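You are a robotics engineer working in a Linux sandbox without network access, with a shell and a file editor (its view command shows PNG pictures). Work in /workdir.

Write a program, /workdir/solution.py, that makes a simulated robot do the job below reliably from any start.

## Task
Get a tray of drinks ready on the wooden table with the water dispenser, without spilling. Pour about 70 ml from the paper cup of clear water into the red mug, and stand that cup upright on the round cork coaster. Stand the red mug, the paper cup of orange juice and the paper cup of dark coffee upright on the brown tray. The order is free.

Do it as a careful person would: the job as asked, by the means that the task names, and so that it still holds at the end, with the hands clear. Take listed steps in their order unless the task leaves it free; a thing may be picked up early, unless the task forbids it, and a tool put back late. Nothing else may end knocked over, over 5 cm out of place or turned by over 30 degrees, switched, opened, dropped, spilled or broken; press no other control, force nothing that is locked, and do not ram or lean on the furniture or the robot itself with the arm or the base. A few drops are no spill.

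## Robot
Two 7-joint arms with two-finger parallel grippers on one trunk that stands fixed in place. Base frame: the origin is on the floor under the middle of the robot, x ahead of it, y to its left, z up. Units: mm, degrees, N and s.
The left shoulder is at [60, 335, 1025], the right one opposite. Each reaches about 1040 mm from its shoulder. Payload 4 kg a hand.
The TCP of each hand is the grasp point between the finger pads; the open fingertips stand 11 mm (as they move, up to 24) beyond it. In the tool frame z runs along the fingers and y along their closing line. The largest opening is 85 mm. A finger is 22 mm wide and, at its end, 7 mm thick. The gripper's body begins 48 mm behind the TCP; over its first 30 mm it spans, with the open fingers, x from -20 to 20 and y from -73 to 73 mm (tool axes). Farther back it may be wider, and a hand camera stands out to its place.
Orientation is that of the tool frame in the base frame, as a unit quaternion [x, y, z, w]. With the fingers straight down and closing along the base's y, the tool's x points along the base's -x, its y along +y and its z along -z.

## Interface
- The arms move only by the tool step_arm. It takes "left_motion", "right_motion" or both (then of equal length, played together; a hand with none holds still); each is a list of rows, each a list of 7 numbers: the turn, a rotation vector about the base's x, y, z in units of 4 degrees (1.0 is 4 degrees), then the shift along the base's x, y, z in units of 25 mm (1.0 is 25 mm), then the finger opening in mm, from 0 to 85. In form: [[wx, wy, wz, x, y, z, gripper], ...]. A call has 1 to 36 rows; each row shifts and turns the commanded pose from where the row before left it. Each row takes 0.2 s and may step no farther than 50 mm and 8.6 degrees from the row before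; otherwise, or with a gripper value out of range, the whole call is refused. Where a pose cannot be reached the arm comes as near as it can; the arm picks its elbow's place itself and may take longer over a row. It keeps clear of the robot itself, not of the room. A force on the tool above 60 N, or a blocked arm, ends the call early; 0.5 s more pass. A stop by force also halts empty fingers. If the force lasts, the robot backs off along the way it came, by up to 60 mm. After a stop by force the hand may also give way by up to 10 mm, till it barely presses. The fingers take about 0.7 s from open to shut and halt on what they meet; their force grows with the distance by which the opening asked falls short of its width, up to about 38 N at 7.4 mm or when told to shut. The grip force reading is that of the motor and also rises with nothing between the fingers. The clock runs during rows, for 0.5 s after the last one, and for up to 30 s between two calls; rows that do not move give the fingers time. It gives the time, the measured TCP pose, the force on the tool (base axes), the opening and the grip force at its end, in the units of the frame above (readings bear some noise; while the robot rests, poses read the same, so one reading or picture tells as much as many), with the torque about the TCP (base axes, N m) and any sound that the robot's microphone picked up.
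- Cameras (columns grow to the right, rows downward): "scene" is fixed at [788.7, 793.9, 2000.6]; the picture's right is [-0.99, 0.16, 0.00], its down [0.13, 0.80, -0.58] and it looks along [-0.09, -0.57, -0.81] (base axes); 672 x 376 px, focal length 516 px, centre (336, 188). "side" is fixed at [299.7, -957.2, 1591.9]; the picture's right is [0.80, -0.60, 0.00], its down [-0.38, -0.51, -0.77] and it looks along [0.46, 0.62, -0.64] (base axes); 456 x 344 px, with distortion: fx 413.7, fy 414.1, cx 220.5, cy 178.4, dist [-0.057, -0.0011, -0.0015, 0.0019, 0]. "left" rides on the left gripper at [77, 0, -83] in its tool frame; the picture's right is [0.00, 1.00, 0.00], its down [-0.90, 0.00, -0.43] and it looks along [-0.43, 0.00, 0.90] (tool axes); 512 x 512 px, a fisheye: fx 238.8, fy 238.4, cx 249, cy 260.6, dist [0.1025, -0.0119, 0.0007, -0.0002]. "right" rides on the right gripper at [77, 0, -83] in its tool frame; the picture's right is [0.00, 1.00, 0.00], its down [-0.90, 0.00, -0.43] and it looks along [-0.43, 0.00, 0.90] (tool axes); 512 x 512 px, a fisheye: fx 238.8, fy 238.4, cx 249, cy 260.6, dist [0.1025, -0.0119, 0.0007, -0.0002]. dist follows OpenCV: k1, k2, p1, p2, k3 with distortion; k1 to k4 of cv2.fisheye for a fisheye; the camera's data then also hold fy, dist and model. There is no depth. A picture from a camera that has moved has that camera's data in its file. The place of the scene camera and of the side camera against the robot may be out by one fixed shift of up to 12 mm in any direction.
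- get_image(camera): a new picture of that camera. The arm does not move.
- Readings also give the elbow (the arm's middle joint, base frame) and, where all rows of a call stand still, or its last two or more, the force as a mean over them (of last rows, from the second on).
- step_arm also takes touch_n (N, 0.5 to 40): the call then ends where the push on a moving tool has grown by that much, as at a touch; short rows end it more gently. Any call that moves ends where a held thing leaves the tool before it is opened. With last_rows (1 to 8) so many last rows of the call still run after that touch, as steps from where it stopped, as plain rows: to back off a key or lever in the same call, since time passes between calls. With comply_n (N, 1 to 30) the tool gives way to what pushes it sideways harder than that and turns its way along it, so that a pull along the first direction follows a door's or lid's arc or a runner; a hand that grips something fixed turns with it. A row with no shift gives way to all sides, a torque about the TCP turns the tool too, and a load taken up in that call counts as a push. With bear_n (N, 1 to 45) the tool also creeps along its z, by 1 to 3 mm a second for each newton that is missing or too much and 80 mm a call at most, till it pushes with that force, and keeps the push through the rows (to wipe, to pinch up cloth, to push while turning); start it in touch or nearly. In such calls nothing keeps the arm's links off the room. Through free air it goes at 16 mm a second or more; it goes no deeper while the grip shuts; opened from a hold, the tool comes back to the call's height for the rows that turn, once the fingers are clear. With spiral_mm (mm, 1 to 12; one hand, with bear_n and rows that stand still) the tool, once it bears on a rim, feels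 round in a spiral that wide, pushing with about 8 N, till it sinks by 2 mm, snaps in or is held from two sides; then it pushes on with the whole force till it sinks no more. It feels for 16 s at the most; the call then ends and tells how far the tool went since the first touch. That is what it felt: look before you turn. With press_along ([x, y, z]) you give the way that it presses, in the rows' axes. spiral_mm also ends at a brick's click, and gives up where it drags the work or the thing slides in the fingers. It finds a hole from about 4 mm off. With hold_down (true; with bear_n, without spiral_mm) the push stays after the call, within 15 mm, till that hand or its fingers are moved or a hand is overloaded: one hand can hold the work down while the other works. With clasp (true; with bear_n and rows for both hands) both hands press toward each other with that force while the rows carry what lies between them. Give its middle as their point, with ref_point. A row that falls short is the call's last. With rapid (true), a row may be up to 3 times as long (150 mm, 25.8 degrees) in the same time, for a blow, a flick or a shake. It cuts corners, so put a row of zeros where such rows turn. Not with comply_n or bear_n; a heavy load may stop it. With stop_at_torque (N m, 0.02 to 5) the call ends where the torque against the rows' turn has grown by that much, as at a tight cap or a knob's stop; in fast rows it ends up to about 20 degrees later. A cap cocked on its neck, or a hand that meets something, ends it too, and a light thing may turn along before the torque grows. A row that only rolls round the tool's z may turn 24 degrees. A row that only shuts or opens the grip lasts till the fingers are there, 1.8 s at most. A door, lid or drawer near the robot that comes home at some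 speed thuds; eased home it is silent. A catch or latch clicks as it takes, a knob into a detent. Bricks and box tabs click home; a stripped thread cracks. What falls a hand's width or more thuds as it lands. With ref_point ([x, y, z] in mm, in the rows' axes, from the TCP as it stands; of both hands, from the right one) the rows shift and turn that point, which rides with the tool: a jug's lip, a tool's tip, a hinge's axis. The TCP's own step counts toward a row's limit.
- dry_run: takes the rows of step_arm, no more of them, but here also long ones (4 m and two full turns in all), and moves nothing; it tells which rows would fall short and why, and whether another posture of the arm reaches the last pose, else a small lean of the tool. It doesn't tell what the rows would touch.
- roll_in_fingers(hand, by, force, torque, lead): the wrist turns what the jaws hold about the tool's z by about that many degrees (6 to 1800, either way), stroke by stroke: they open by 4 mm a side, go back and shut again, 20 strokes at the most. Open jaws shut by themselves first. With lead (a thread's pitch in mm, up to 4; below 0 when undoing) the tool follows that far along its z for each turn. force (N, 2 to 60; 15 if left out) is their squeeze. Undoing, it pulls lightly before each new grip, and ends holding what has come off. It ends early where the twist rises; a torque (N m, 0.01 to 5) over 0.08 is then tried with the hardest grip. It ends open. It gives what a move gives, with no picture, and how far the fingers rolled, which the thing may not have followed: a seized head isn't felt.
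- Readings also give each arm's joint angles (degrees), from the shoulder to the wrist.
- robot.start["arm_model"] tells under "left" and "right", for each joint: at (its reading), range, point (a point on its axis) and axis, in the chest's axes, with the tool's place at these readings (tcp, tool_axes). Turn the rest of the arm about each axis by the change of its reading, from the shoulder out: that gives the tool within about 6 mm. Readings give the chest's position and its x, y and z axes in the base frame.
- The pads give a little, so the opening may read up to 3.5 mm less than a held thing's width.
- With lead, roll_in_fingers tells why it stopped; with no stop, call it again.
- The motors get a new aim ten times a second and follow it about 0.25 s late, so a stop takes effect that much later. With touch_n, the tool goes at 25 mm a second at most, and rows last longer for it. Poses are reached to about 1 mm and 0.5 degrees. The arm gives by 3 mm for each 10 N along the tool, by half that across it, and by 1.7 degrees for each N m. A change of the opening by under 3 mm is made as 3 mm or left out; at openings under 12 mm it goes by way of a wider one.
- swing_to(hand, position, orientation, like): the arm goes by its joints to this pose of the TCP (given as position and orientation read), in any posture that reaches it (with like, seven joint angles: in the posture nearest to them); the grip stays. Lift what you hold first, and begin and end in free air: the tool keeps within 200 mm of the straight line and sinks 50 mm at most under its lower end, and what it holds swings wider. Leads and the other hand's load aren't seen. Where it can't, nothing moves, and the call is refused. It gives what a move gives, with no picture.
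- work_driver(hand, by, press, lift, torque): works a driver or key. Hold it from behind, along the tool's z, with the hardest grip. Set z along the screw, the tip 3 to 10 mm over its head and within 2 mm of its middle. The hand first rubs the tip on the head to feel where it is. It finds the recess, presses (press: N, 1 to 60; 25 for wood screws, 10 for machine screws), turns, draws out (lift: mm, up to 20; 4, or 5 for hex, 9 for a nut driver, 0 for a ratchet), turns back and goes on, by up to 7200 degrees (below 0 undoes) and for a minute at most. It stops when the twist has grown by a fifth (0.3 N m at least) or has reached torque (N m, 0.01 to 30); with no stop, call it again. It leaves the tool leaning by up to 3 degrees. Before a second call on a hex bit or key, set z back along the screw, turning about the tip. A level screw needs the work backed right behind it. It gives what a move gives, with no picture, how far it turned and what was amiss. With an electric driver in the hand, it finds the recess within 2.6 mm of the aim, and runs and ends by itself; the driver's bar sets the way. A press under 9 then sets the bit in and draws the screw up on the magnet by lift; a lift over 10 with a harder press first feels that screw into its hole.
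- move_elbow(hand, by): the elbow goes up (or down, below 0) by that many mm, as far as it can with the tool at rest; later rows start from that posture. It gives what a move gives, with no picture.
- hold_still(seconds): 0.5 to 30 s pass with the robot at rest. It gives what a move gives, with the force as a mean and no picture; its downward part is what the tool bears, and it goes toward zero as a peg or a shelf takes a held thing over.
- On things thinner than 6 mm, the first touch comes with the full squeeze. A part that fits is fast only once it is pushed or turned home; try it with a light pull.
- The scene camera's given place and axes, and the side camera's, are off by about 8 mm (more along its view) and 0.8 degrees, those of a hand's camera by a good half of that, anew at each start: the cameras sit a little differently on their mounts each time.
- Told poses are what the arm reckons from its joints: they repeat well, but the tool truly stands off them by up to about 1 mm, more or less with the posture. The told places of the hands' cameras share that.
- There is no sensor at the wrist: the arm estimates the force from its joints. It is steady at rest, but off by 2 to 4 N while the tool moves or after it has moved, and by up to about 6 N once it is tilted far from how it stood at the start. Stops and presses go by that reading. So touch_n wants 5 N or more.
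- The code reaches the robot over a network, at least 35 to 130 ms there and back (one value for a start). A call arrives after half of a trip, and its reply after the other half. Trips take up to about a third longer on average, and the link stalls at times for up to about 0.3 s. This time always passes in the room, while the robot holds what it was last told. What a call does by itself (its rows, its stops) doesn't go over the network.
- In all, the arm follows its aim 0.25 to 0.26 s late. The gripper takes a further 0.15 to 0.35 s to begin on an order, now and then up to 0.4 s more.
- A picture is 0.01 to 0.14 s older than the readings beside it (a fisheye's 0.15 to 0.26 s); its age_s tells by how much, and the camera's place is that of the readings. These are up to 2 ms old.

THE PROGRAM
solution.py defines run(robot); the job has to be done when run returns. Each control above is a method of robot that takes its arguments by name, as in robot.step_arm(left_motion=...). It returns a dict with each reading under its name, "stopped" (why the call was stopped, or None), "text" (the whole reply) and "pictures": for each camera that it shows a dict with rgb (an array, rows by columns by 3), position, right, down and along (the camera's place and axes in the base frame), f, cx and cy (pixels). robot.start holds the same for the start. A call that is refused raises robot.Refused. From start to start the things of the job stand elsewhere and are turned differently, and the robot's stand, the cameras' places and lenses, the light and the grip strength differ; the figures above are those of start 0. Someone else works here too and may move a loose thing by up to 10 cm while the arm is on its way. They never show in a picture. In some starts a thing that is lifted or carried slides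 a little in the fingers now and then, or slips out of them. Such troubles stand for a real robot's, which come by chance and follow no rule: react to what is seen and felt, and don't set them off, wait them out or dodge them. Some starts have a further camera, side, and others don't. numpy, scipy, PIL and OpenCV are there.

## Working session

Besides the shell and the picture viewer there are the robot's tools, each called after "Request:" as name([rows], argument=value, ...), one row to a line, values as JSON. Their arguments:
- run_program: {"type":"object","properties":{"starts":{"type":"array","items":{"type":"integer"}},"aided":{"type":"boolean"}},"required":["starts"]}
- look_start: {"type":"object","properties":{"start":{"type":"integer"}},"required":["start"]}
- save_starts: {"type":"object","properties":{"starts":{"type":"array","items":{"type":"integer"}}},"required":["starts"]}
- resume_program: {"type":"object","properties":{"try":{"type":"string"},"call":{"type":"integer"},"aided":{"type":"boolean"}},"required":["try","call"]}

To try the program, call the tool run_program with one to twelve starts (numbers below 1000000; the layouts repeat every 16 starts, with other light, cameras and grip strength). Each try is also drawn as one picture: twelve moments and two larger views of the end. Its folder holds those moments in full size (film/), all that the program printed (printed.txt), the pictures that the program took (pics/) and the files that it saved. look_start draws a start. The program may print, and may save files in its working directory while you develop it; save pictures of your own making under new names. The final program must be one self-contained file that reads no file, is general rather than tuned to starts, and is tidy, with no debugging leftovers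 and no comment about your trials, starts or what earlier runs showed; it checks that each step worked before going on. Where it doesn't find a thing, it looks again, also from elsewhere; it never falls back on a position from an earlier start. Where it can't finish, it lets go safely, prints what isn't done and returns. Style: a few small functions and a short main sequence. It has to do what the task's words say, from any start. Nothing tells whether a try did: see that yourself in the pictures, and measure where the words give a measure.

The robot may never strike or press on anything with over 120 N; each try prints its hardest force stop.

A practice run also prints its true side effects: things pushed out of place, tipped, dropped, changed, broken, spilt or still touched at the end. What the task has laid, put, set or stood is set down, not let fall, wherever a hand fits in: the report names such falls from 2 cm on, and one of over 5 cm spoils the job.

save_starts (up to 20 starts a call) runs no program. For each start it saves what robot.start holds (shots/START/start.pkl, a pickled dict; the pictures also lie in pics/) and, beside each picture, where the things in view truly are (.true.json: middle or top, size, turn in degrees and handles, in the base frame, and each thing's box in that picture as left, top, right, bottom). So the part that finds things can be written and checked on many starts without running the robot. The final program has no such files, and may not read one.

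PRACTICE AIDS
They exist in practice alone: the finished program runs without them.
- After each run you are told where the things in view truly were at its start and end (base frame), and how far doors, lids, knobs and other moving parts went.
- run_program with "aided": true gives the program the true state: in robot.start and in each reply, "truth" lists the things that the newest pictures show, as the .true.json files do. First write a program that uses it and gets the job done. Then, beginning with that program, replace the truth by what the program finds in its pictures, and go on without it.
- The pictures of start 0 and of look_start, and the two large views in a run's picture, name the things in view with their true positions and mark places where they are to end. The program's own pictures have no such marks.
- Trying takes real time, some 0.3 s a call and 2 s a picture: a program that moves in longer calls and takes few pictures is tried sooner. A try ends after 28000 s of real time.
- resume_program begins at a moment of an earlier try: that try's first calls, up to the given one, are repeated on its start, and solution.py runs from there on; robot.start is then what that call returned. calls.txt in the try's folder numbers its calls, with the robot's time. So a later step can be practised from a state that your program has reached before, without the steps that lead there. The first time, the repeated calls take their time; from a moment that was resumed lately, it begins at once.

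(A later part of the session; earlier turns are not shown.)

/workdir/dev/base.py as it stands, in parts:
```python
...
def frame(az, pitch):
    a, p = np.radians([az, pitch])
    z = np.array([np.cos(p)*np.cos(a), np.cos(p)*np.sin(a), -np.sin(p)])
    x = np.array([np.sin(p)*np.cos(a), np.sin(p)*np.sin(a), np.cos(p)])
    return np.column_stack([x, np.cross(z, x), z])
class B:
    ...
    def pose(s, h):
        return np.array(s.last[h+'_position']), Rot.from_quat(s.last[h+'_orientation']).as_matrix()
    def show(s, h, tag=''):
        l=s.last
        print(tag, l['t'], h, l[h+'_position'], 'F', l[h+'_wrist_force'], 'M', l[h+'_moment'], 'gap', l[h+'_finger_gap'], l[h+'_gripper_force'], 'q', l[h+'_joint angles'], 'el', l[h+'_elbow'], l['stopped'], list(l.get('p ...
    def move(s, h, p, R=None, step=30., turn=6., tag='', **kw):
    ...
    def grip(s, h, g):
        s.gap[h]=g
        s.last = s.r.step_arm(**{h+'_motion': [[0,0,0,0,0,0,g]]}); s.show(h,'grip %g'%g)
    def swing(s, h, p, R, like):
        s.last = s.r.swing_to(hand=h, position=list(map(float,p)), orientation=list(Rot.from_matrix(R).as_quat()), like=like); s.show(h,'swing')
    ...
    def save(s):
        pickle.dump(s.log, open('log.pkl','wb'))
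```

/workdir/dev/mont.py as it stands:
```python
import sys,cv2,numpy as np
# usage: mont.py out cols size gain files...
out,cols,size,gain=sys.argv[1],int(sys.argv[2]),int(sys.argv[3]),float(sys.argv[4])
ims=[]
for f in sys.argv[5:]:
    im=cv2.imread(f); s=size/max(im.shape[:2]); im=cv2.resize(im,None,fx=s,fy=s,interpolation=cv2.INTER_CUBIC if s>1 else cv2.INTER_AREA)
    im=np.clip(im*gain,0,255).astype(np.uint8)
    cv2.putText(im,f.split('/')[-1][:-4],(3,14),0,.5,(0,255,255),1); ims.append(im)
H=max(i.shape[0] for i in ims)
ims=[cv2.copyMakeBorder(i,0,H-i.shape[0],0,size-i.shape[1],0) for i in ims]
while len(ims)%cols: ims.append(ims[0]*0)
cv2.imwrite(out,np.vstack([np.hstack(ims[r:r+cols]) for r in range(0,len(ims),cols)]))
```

View /workdir/dev/v.png

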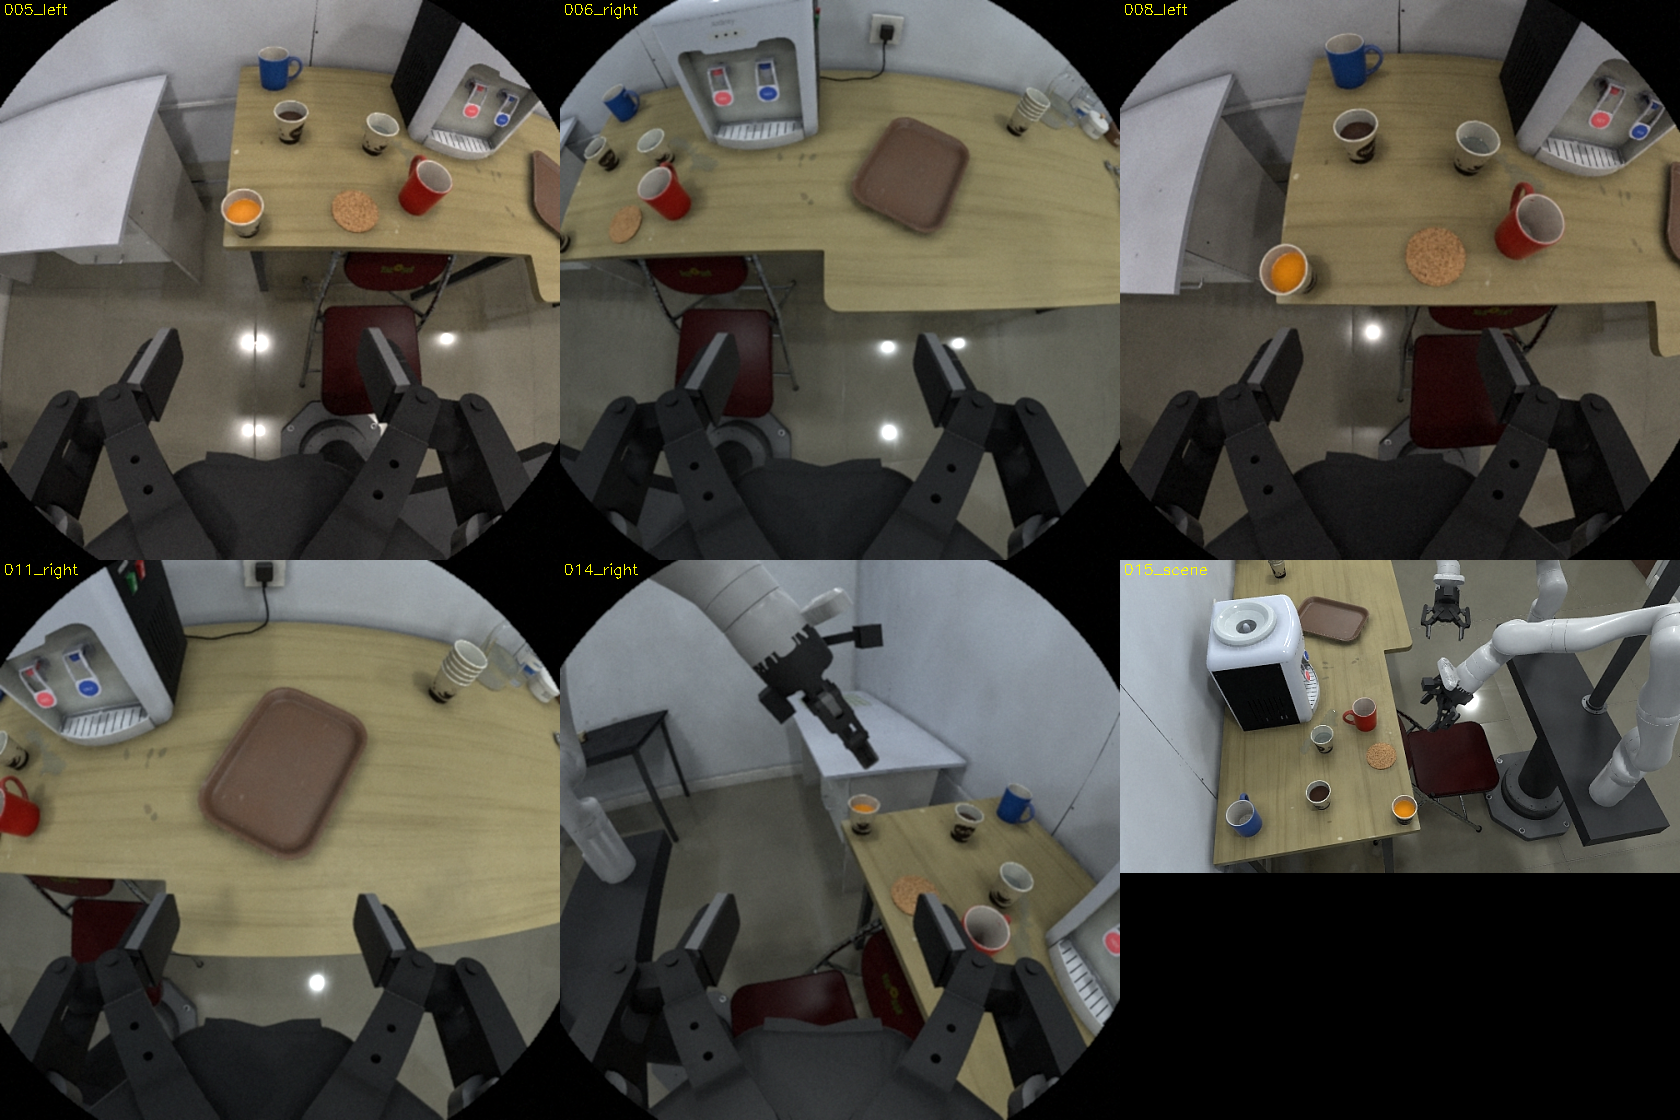

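```bash
cd /workdir; cat > dev/cam.py <<'EOF'
import numpy as np, cv2, json
def load(path):
    d=json.load(open(path+'.json')); d={k:(np.array(v) if isinstance(v,list) else v) for k,v in d.items()}
    d['rgb']=cv2.imread(path+'.png')[:,:,::-1].copy(); return d
def project(pic, P):
    A=np.array([pic['right'],pic['down'],pic['along']]); c=(np.asarray(P,float)-pic['position'])@A.T
    m=pic.get('model'); k=pic.get('dist')
    if m=='fisheye':
        r=np.hypot(c[...,0],c[...,1])+1e-9; t=np.arctan2(r,c[...,2]); td=t*(1+k[0]*t**2+k[1]*t**4+k[2]*t**6+k[3]*t**8)
        x,y=c[...,0]*td/r,c[...,1]*td/r
    else:
        x,y=c[...,0]/c[...,2],c[...,1]/c[...,2]
        if m=='radial':
            r2=x*x+y*y; s=1+k[0]*r2+k[1]*r2**2
            x,y=x*s+2*k[2]*x*y+k[3]*(r2+2*x*x), y*s+k[2]*(r2+2*y*y)+2*k[3]*x*y
    return np.stack([pic['cx']+pic['f']*x,pic['cy']+pic.get('fy',pic['f'])*y],-1)
def rect(pic,o,u,v,nu,nv):
    U,V=np.meshgrid(np.arange(nu),np.arange(nv)); P=np.array(o)+U[...,None]*np.array(u)+V[...,None]*np.array(v)
    uv=project(pic,P).astype(np.float32)
    return cv2.remap(pic['rgb'],uv[...,0],uv[...,1],cv2.INTER_CUBIC)
EOF
cat > dev/t1.py <<'EOF'
import sys; sys.path.insert(0,'dev')
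from cam import *; from base import *
P='runs/002_start0/pics/'
pic=load(P+'014_right')
R=frame(0,55); p=np.array([600,150,1049.4])
im=rect(pic,p+R@[150,0,-330],R[:,2]/2,-R[:,0]/2,720,600)[:,:,::-1].copy()
im=np.clip(im*1.6,0,255).astype(np.uint8)
for z in range(-300,30,50): cv2.line(im,((z+330)*2,0),((z+330)*2,600),(0,255,255),1); cv2.putText(im,str(z),((z+330)*2,12),0,.4,(0,255,255))
for x in range(-100,150,50): cv2.line(im,(0,(150-x)*2),(720,(150-x)*2),(0,255,255),1); cv2.putText(im,str(x),(0,(150-x)*2),0,.4,(0,255,255))
outs=[]
for n in ['005_left','011_right']:
    pic=load(P+n)
    t=rect(pic,[1300,450,750],[0,-2,0],[-2,0,0],720,450)[:,:,::-1].copy()
    t=np.clip(t*1.4,0,255).astype(np.uint8)
    for y in range(-900,450,100): cv2.line(t,((450-y)//2,0),((450-y)//2,450),(0,255,255),1); cv2.putText(t,str(y),((450-y)//2,12),0,.4,(0,255,255))
    for x in range(500,1300,100): cv2.line(t,(0,(1300-x)//2),(720,(1300-x)//2),(0,255,255),1); cv2.putText(t,str(x),(0,(1300-x)//2),0,.4,(0,255,255))
    outs.append(t)
pic=load(P+'011_right'); a=np.radians(-29); u=np.array([np.cos(a),np.sin(a),0]); v=np.array([np.sin(a),-np.cos(a),0])
t=rect(pic,np.array([844,-590,765])-180*u-150*v,u/2,v/2,720,600)[:,:,::-1].copy(); t=np.clip(t*1.6,0,255).astype(np.uint8)
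cv2.rectangle(t,(120,150),(600,450),(0,255,255),1)
cv2.imwrite('dev/v.png',np.hstack([np.vstack([im,outs[0]]),np.vstack([t,outs[1]])]))
EOF
python3 dev/t1.py
```

```text
(no output)
```

View /workdir/dev/v.png

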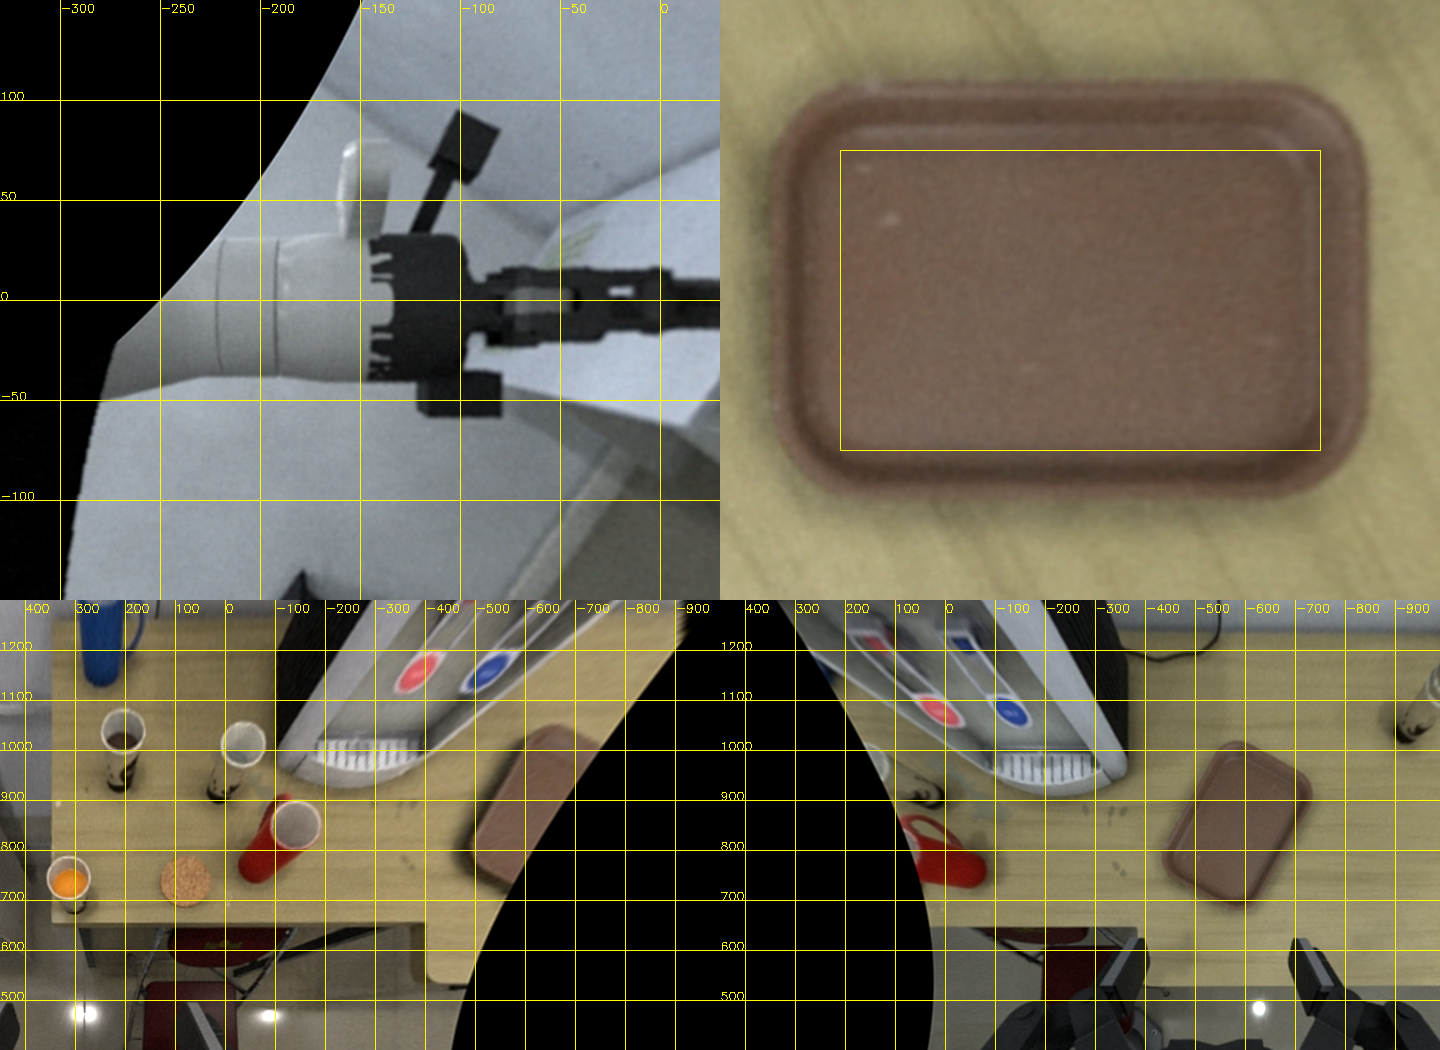

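```bash
cd /workdir; cat dev/base.py > solution.py; cat >> solution.py <<'EOF'
def run(robot):
    b=B(robot)
    b.swing('left',[450,250,1100],frame(0,50),[0,10,0,100,0,30,0])
    b.swing('right',[520,-330,1000],frame(45,20),[0,10,0,100,0,30,0])
    c=np.array([908,17,830.]); R=frame(-20,35); g=c-[0,0,22]
    b.move('left',g-R[:,2]*110+[0,0,40],R); b.pic('left','pre')
    b.move('left',g-R[:,2]*60,R); b.pic('left','pre2')
    b.move('left',g,R,step=15); b.pic('left','at')
    for gp in (72,69,66,63,60):
        b.grip('left',gp); b.last=robot.hold_still(seconds=0.5); b.show('left')
    b.pic('left','held')
    b.move('left',g+[0,0,130],R,step=20); b.pic('left','lifted')
    b.last=robot.hold_still(seconds=1); b.show('left','still')
    m=np.array([780,-55,845.]); az=-25; R=frame(az,35)
    d=np.array([np.cos(np.radians(az-70)),np.sin(np.radians(az-70)),0]); ax=np.cross([0,0,1],d)
    lip_t=R.T@(np.array([0,0,22])+35*d)
    for th in (0,20,30,35,40,45,50,55,60,65,40,0):
        Rt=Rot.from_rotvec(ax*th,degrees=True).as_matrix()@R
        lip=m-12*d+[0,0,np.interp(th,[0,30,45],[95,55,30])]
        b.move('left',lip-Rt@lip_t,Rt,step=20,turn=3,tag='tilt %d'%th)
        b.pic('left','t%d'%th); b.pic('right','t%d'%th)
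        b.last=robot.hold_still(seconds=1.5); print(b.last['text'].split('chest axes')[-1][50:]); b.show('left','still')
    b.pic('left','after')
    b.save()
EOF
```

```text
(no output)
```

Request:
run_program(starts=[0], aided=true)

```text
start 0: the program ran to its end; ended at 94 s after 71 calls; force stops 0; side effects: cup is still touched; picture: runs/003_start0/film.png
truly, at the start (base frame, mm): paper cup middle [908.0, 17.0, 790.0], turned -60.0 degrees; mug middle [780.0, -55.0, 797.0], turned 4.0 degrees; coaster top [729.0, 84.0, 756.0], turned -154.0 degrees; tray top [844.0, -590.0, 754.0], turned -29.0 degrees; paper cup middle [691.0, 304.0, 790.0], turned -19.0 degrees; paper cup middle [932.0, 214.0, 790.0], turned 147.0 degrees
truly, at the end (base frame, mm): paper cup middle [785.0, -8.0, 899.0], turned -64.0 degrees; mug middle [780.0, -55.0, 797.0], turned 4.0 degrees; coaster top [729.0, 84.0, 756.0], turned -154.0 degrees; tray top [844.0, -590.0, 754.0], turned -29.0 degrees; paper cup middle [691.0, 304.0, 790.0], turned -19.0 degrees; paper cup middle [932.0, 214.0, 790.0], turned 147.0 degrees; coaster middle [729.0, 84.0, 753.0], turned -154.0 degrees; hot tap lever middle [943.0, -185.0, 913.0], turned to -0.0 degrees (shut 0.0, open 13.0); drip grille middle [947.0, -232.0, 776.0], turned -90.0 degrees; cold tap lever middle [943.0, -279.0, 913.0], turned to -0.0 degrees (shut 0.0, open 13.0); drip tray middle [946.0, -232.0, 767.0], turned -90.0 degrees; water dispenser middle [1056.0, -232.0, 933.0], turned -90.0 degrees; dispenser power switch middle [1027.0, -375.0, 990.0], turned to -12.0 degrees (shut -12.0, open 12.0)
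truly, parts that move: cold tap lever turns from 0 (shut) to 13 (open) degrees: -0 at the start, -0 to -0 on the way, -0 at the end; hot tap lever turns from 0 (shut) to 13 (open) degrees: -0 at the start, -0 to -0 on the way, -0 at the end; dispenser power switch turns from -12 (shut) to 12 (open) degrees: -12 at the start, -12 to -12 on the way, -12 at the end; dispenser heat switch turns from -12 (shut) to 12 (open) degrees: -12 at the start, -12 to -12 on the way, -12 at the end
[346.0, 122.0, 1252.3] None []
   err [-0.2 -0.6  0.2] 0.23
0]]
still 67.2 left [784.5, -3.2, 884.6] F [0.3, 2.5, 0.7] M [-0.33, 0.22, -0.2] gap 60.5 1.3 q [36.9, 57.4, -2.1, 67.5, 73.5, 39.5, -45.4] el [347.0, 122.0, 1251.9] None []
tilt 50 68.4 left [784.4, -3.9, 888.1] F [0.5, 2.1, -0.3] M [-0.3, 0.07, -0.14] gap 60.5 2.2 q [38.7, 58.8, -1.4, 65.0, 73.3, 44.0, -41.5] el [344.0, 109.0, 1242.9] None []
   err [-0.1 -0.1  0.4] 0.38
0]]
still 70.9 left [784.4, -3.9, 887.7] F [0.5, 2.1, -0.3] M [-0.29, 0.07, -0.13] gap 60.5 2.1 q [38.7, 58.9, -1.4, 65.0, 73.3, 43.9, -41.5] el [344.9, 109.0, 1242.0] None []
tilt 55 72.0 left [784.6, -5.2, 891.3] F [-0.4, 2.5, -1.4] M [-0.33, -0.12, -0.29] gap 60.5 2.1 q [39.9, 60.2, -1.2, 62.4, 72.7, 47.7, -37.4] el [343.9, 99.9, 1233.9] None []
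   err [ 0.2 -0.1  0.2] 0.19
0]]
still 74.3 left [784.7, -4.9, 891.3] F [-0.4, 2.6, -1.4] M [-0.34, -0.12, -0.29] gap 60.5 1.8 q [39.8, 60.2, -1.2, 62.4, 72.7, 47.6, -37.5] el [343.9, 99.9, 1233.9] None []
tilt 60 75.5 left [783.6, -6.3, 893.7] F [1.3, 0.6, -0.7] M [-0.04, 0.02, 0.05] gap 60.8 2.1 q [41.4, 62.0, -0.6, 59.4, 72.4, 51.9, -33.0] el [341.8, 88.0, 1222.0] None []
   err [-0.6  0.3 -0.6] 0.2
0]]
still 77.7 left [783.7, -6.3, 893.8] F [1.3, 0.6, -0.6] M [-0.03, 0.0, 0.05] gap 60.8 2.5 q [41.4, 62.0, -0.6, 59.4, 72.4, 51.9, -33.0] el [341.8, 88.0, 1222.0] None []
tilt 65 78.9 left [784.5, -8.8, 898.0] F [0.6, 1.7, -0.3] M [-0.26, 0.1, -0.18] gap 60.8 2.2 q [42.9, 63.9, 0.3, 56.4, 72.6, 55.4, -29.6] el [341.0, 76.8, 1210.0] None []
   err [ 0.4 -0.4  0.6] 0.14
0]]
still 81.2 left [784.4, -8.5, 897.9] F [0.6, 1.7, -0.2] M [-0.26, 0.11, -0.19] gap 60.8 2.1 q [42.9, 63.9, 0.3, 56.5, 72.6, 55.4, -29.6] el [341.0, 76.8, 1210.0] None []
tilt 40 84.4 left [784.5, -2.0, 888.8] F [-0.5, 1.9, -1.3] M [-0.21, -0.27, -0.22] gap 60.8 2.5 q [36.1, 55.4, -1.0, 70.3, 73.9, 34.6, -49.4] el [343.1, 129.9, 1263.9] None []
   err [-0.1  0.2 -0.2] 0.39
0]]
still 86.7 left [784.6, -1.9, 888.7] F [-0.5, 1.9, -1.3] M [-0.21, -0.28, -0.23] gap 60.8 2.7 q [36.0, 55.5, -1.0, 70.3, 73.9, 34.6, -49.3] el [342.9, 130.1, 1263.0] None []
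tilt 0 91.5 left [785.1, -7.6, 918.0] F [0.4, 0.3, -0.1] M [-0.03, 0.16, -0.04] gap 60.8 1.6 q [42.6, 51.0, 31.8, 84.8, 60.9, -19.1, -78.0] el [306.8, 112.2, 1286.9] None []
   err [1.  0.6 0. ] 0.22
0]]
still 93.7 left [785.0, -7.8, 918.1] F [0.4, 0.3, -0.1] M [-0.02, 0.16, -0.04] gap 60.8 2.0 q [42.6, 51.0, 31.8, 84.8, 60.9, -19.1, -78.0] el [306.8, 112.2, 1286.9] None []
```

```bash
cd /workdir; head -34 runs/003_start0/printed.txt | cut -c1-170; P=runs/003_start0/pics; ls $P/*png | wc -l;  python3 dev/mont.py dev/v.png 4 420 1.3 $(ls $P/*left.png | sed -n '2,17p')
```

```text
swing 9.4 left [450.1, 249.6, 1100.0] F [-0.6, 0.0, 0.5] M [-0.13, 0.01, -0.03] gap 85.2 0.0 q [1.9, -12.8, -15.4, 120.4, 14.3, 34.2, -27.0] el [-34.8, 339.0, 1435.0] Non
swing 17.4 right [519.7, -329.4, 999.4] F [3.4, 2.7, -0.2] M [0.33, 0.21, -0.01] gap 85.2 0.1 q [90.6, -78.4, 84.6, 129.5, 62.4, 17.1, 16.2] el [76.0, -741.0, 1116.0] Non
 22.9 left [823.7, 48.5, 910.7] F [-0.9, 0.5, 0.3] M [-0.06, -0.13, 0.03] gap 85.2 0.0 q [10.7, 51.9, -18.1, 80.2, 123.8, 12.2, -113.7] el [385.0, 274.0, 1286.2] None []
   err [ 0.4  0.7 -0.4] 0.5
 24.4 left [861.1, 33.5, 842.3] F [-0.5, 0.7, 1.8] M [0.05, 0.1, -0.11] gap 85.2 0.1 q [10.7, 62.9, -20.3, 70.6, 128.0, 13.4, -114.3] el [428.1, 267.0, 1217.9] None []
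   err [-0.7 -0.3 -0.1] 0.36
 26.8 left [908.5, 17.1, 807.8] F [-0.6, 1.1, 1.5] M [-0.06, 0.09, -0.08] gap 85.2 0.0 q [19.0, 70.1, -2.9, 55.5, 112.7, 1.5, -110.6] el [436.2, 206.0, 1167.9] None []
   err [ 0.5  0.1 -0.2] 0.25
grip 72 28.2 left [908.2, 16.2, 808.1] F [-0.1, 1.1, 1.1] M [-0.07, 0.13, -0.09] gap 72.4 0.1 q [19.1, 70.1, -2.9, 55.5, 112.7, 1.4, -110.6] el [436.2, 206.0, 1167.9] Non
 29.3 left [908.2, 16.2, 808.1] F [0.0, 1.1, 1.1] M [-0.08, 0.13, -0.1] gap 72.4 0.1 q [19.1, 70.1, -2.9, 55.5, 112.7, 1.4, -110.6] el [436.2, 206.0, 1167.9] None []
grip 69 30.6 left [908.2, 16.2, 808.1] F [-0.1, 1.1, 1.1] M [-0.08, 0.13, -0.09] gap 69.2 0.0 q [19.1, 70.1, -2.9, 55.5, 112.7, 1.4, -110.6] el [436.2, 206.0, 1167.9] Non
 31.6 left [908.2, 16.2, 808.1] F [0.0, 1.1, 1.1] M [-0.08, 0.14, -0.09] gap 69.2 0.0 q [19.1, 70.1, -2.9, 55.5, 112.7, 1.4, -110.6] el [436.2, 206.0, 1167.9] None []
grip 66 32.9 left [908.2, 17.3, 808.3] F [-0.3, 1.4, 1.2] M [-0.11, 0.07, -0.08] gap 66.4 0.6 q [18.9, 70.1, -3.2, 55.6, 112.9, 1.5, -110.4] el [436.0, 207.0, 1169.0] Non
 34.0 left [908.3, 17.3, 808.2] F [-0.3, 1.5, 1.2] M [-0.11, 0.07, -0.09] gap 66.4 0.4 q [18.8, 70.1, -3.2, 55.6, 112.9, 1.5, -110.4] el [436.0, 207.0, 1169.0] None []
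grip 63 35.0 left [908.3, 17.3, 808.6] F [-0.5, 1.5, 1.5] M [-0.11, 0.0, -0.1] gap 62.8 1.7 q [18.8, 70.0, -3.2, 55.6, 112.9, 1.5, -110.4] el [436.0, 207.0, 1169.0] None 
 36.1 left [908.3, 17.3, 808.6] F [-0.4, 1.6, 1.9] M [-0.11, 0.0, -0.11] gap 62.8 1.1 q [18.8, 70.0, -3.2, 55.6, 112.9, 1.5, -110.4] el [436.0, 207.0, 1169.0] None []
grip 60 37.2 left [908.1, 17.4, 808.8] F [-0.6, 1.6, 1.8] M [-0.1, 0.01, -0.11] gap 60.5 1.9 q [18.8, 70.0, -3.3, 55.6, 112.9, 1.5, -110.4] el [435.9, 208.0, 1168.7] None
 38.3 left [908.1, 17.4, 808.8] F [-0.6, 1.6, 1.6] M [-0.11, 0.0, -0.1] gap 60.8 2.1 q [18.8, 70.0, -3.3, 55.6, 112.9, 1.5, -110.4] el [435.9, 208.0, 1168.7] None []
 41.0 left [908.4, 16.7, 937.9] F [0.0, 0.9, 0.5] M [-0.09, 0.12, -0.17] gap 60.5 2.3 q [31.8, 61.2, 30.1, 54.5, 116.4, -19.7, -137.4] el [378.0, 139.9, 1225.2] None []
   err [ 0.4 -0.3 -0.1] 0.38
still 42.7 left [908.5, 16.9, 937.5] F [0.0, 0.9, 0.5] M [-0.09, 0.13, -0.16] gap 60.5 2.4 q [31.8, 61.2, 30.0, 54.5, 116.4, -19.6, -137.3] el [378.0, 139.9, 1225.2] None
tilt 0 45.4 left [783.5, -8.8, 918.1] F [-0.4, 0.7, 1.1] M [0.09, 0.27, -0.04] gap 60.5 2.3 q [11.6, 50.9, -24.2, 83.7, 125.9, 15.5, -113.1] el [379.0, 270.0, 1292.0] Non
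   err [-0.6 -0.6  0.1] 0.45
0]]
still 47.7 left [783.7, -8.6, 917.7] F [-0.4, 0.7, 1.1] M [0.08, 0.26, -0.03] gap 60.5 2.2 q [11.6, 50.9, -24.2, 83.7, 125.9, 15.5, -113.1] el [380.1, 270.0, 1292.0] None
tilt 20 50.5 left [785.1, -2.3, 905.1] F [-0.7, 1.2, -0.1] M [-0.09, 0.01, 0.02] gap 60.5 2.7 q [30.1, 49.9, -0.8, 78.1, 79.6, 16.4, -67.4] el [340.9, 172.9, 1296.1] None
   err [0.5 0.5 0.5] 0.17
0]]
still 52.9 left [785.0, -2.3, 905.1] F [-0.8, 1.1, 0.0] M [-0.09, 0.0, 0.03] gap 60.5 1.9 q [30.1, 49.9, -0.8, 78.2, 79.6, 16.4, -67.4] el [340.9, 172.9, 1296.1] None []
tilt 30 54.5 left [784.4, -2.9, 898.5] F [0.5, 0.9, 0.1] M [-0.11, 0.17, -0.08] gap 60.5 1.6 q [32.5, 52.2, -2.4, 74.5, 76.1, 26.4, -57.4] el [342.9, 156.0, 1283.1] None 
   err [-0.2 -1.   0.1] 0.24
0]]
still 56.8 left [784.5, -2.5, 898.7] F [0.5, 0.9, 0.1] M [-0.11, 0.18, -0.08] gap 60.5 2.3 q [32.4, 52.2, -2.4, 74.5, 76.1, 26.3, -57.4] el [342.9, 156.0, 1283.1] None []
tilt 35 58.0 left [784.5, -1.7, 893.8] F [-0.1, 0.4, -0.3] M [-0.13, 0.06, -0.04] gap 60.5 1.9 q [33.8, 53.7, -2.5, 72.4, 75.1, 30.9, -52.8] el [344.9, 146.1, 1274.2] Non
34
```

View /workdir/dev/v.png

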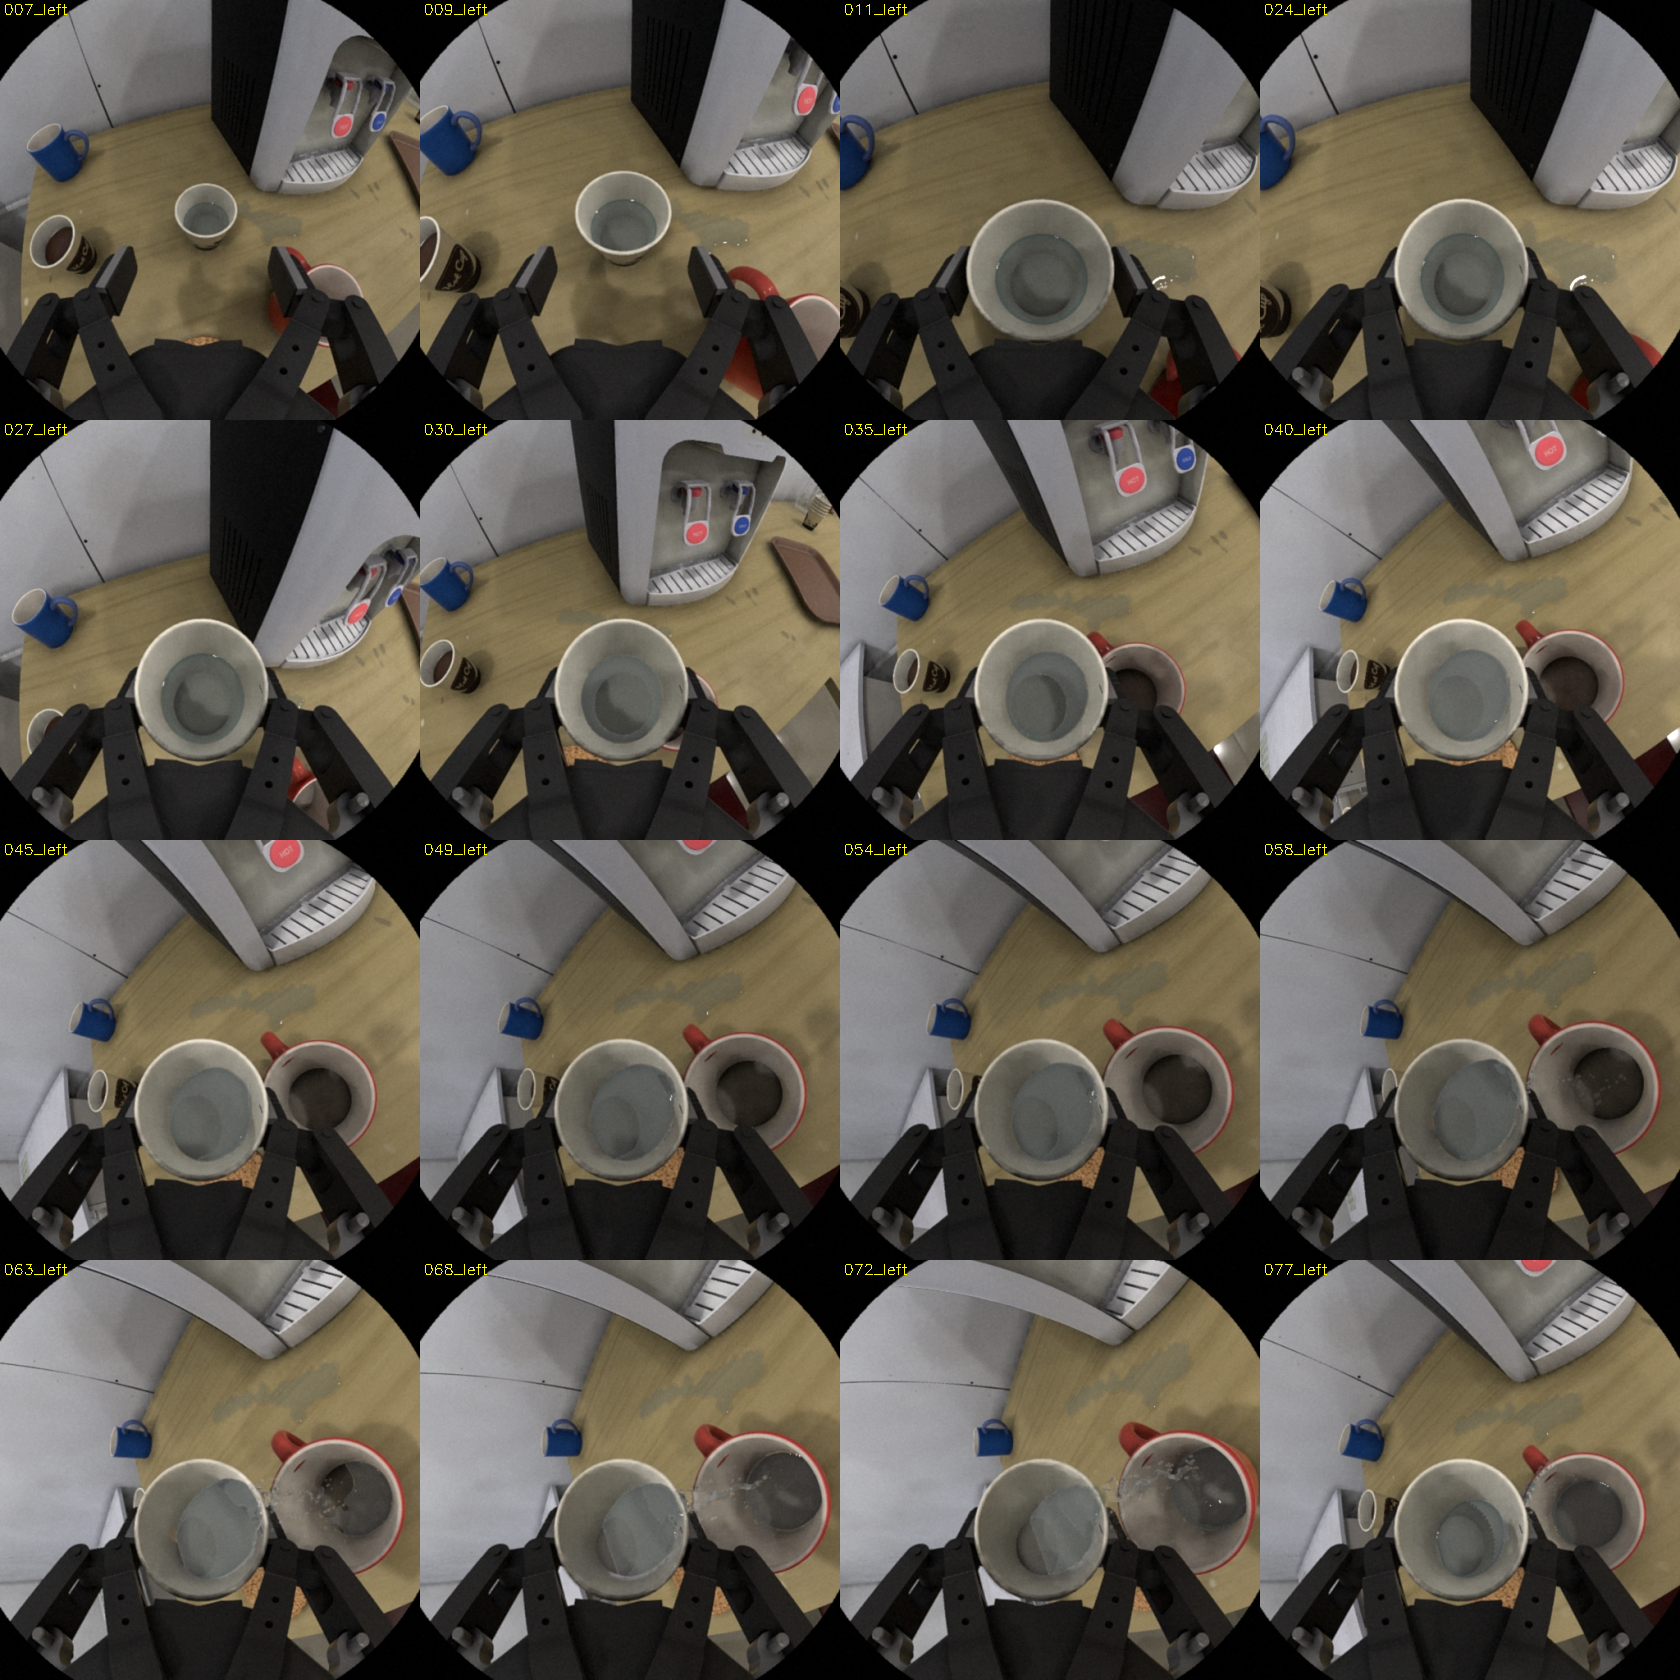

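```bash
cd /workdir; P=runs/003_start0/pics; ls $P/*png | tr '\n' ' ' | sed "s#$P/##g"; python3 - <<'EOF'
import cv2,numpy as np,glob
P='runs/003_start0/pics/'
L=sorted(glob.glob(P+'*left.png')); R=sorted(glob.glob(P+'*right.png'))
def crop(f,x,y,s): 
    im=cv2.imread(f)[y:y+s,x:x+s]; return np.clip(cv2.resize(im,(520,520),interpolation=cv2.INTER_CUBIC)*1.4,0,255).astype(np.uint8)
a=[crop(L[3],140,225,210),crop(L[5],140,225,210),crop(L[-1],140,225,210)]
b=[crop(R[2],130,100,260),crop(R[8],130,100,260),crop(R[10],130,100,260)]
cv2.imwrite('dev/v.png',np.vstack([np.hstack(a),np.hstack(b)]))
EOF
```

```text
000_left.png 000_right.png 000_scene.png 000_side.png 007_left.png 009_left.png 011_left.png 024_left.png 027_left.png 030_left.png 031_right.png 035_left.png 036_right.png 040_left.png 041_right.png 045_left.png 046_right.png 049_left.png 050_right.png 054_left.png 055_right.png 058_left.png 059_right.png 063_left.png 064_right.png 068_left.png 069_right.png 072_left.png 073_right.png 077_left.png 078_right.png 082_left.png 083_right.png 086_left.png 
```

View /workdir/dev/v.png

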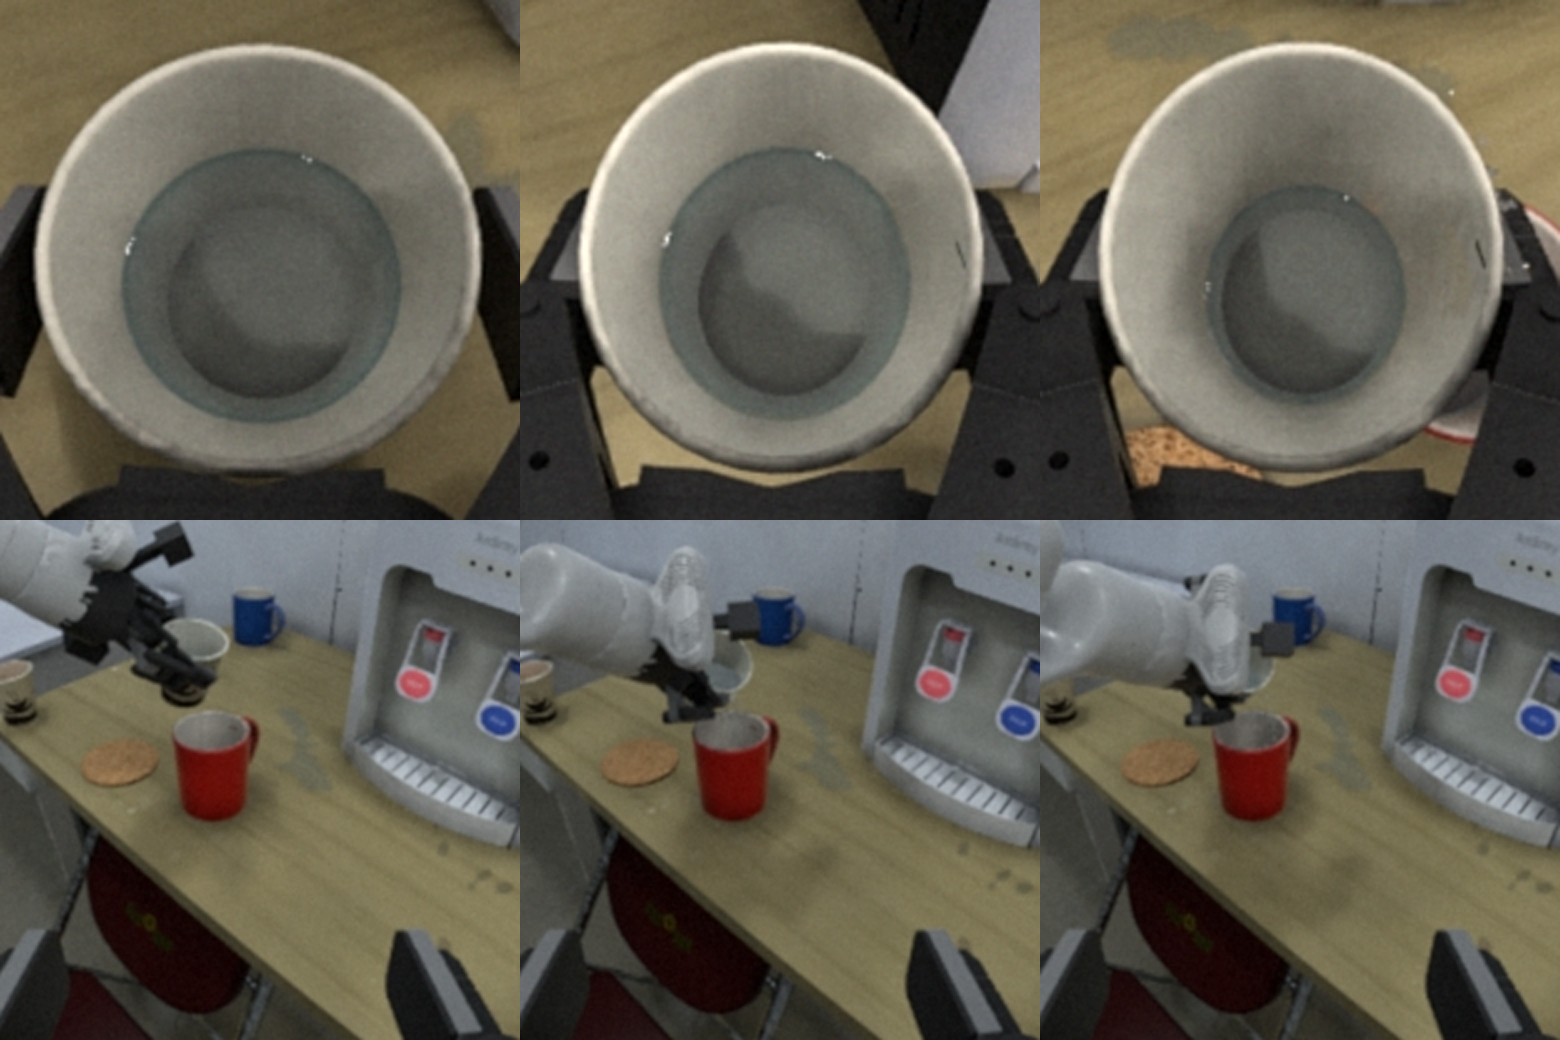

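```bash
cd /workdir
cat dev/base.py > solution.py; cat >> solution.py <<'EOF'
SH={'left':np.array([60,335,1025.]),'right':np.array([60,-335,1025.])}
def run(robot):
    b=B(robot)
    things={}
    def note(r):
        for t in r.get('truth',[]): things[(t['name'],tuple(t.get('centre',t.get('top',[0]))))]=t
    note(robot.start)
    for h in ('left','right'):
        b.move(h,SH[h]+[370,0,215],step=45)
        b.swing(h,SH[h]+[370,0,215],frame(0,50),[0,-10,0,95,0,55,0])
    for h,azs in (('left',(0,-40)),('right',(0,40,-55))):
        for az in azs:
            a=np.radians(az*.6)
            b.move(h,SH[h]+[370*np.cos(a),370*np.sin(a),215],frame(az,50),step=45,turn=8); b.pic(h,'survey'); note(b.log[-1][2])
        if h=='left': b.move(h,SH[h]+[300,200,215],frame(35,50),step=45,turn=8)
    b.move('right',SH['right']+[300,-200,215],frame(-35,50),step=45,turn=8)
    rims=[np.array([*t['centre'][:2],t['foot_top_z'][1]]) for t in things.values() if t['name'] in('paper cup','mug')]
    for h in ('left','right'):
        c=min(rims,key=lambda c:abs(np.linalg.norm((c-SH[h])[:2])-700)+.3*c[0])
        a0=np.degrees(np.arctan2(*(c-SH[h])[1::-1]))
        for da,pi,D in ((-40,45,230),(40,45,230),(0,60,160)):
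            R=frame(a0+da,pi); cam=c-(R@[-.43,0,.9])*(D+40); b.move(h,cam-R@[77,0,-83],R,step=45,turn=8); b.pic(h,'close'); note(b.log[-1][2])
        s=1 if h=='left' else -1
        b.move(h,b.pose(h)[0]+[-50,0,120],step=45)
        b.move(h,SH[h]+[300,200*s,215],frame(35*s,50),step=45,turn=8)
    b.log.append(('truth',None,list(things.values()),None))
    b.save()
EOF
```

```text
(no output)
```

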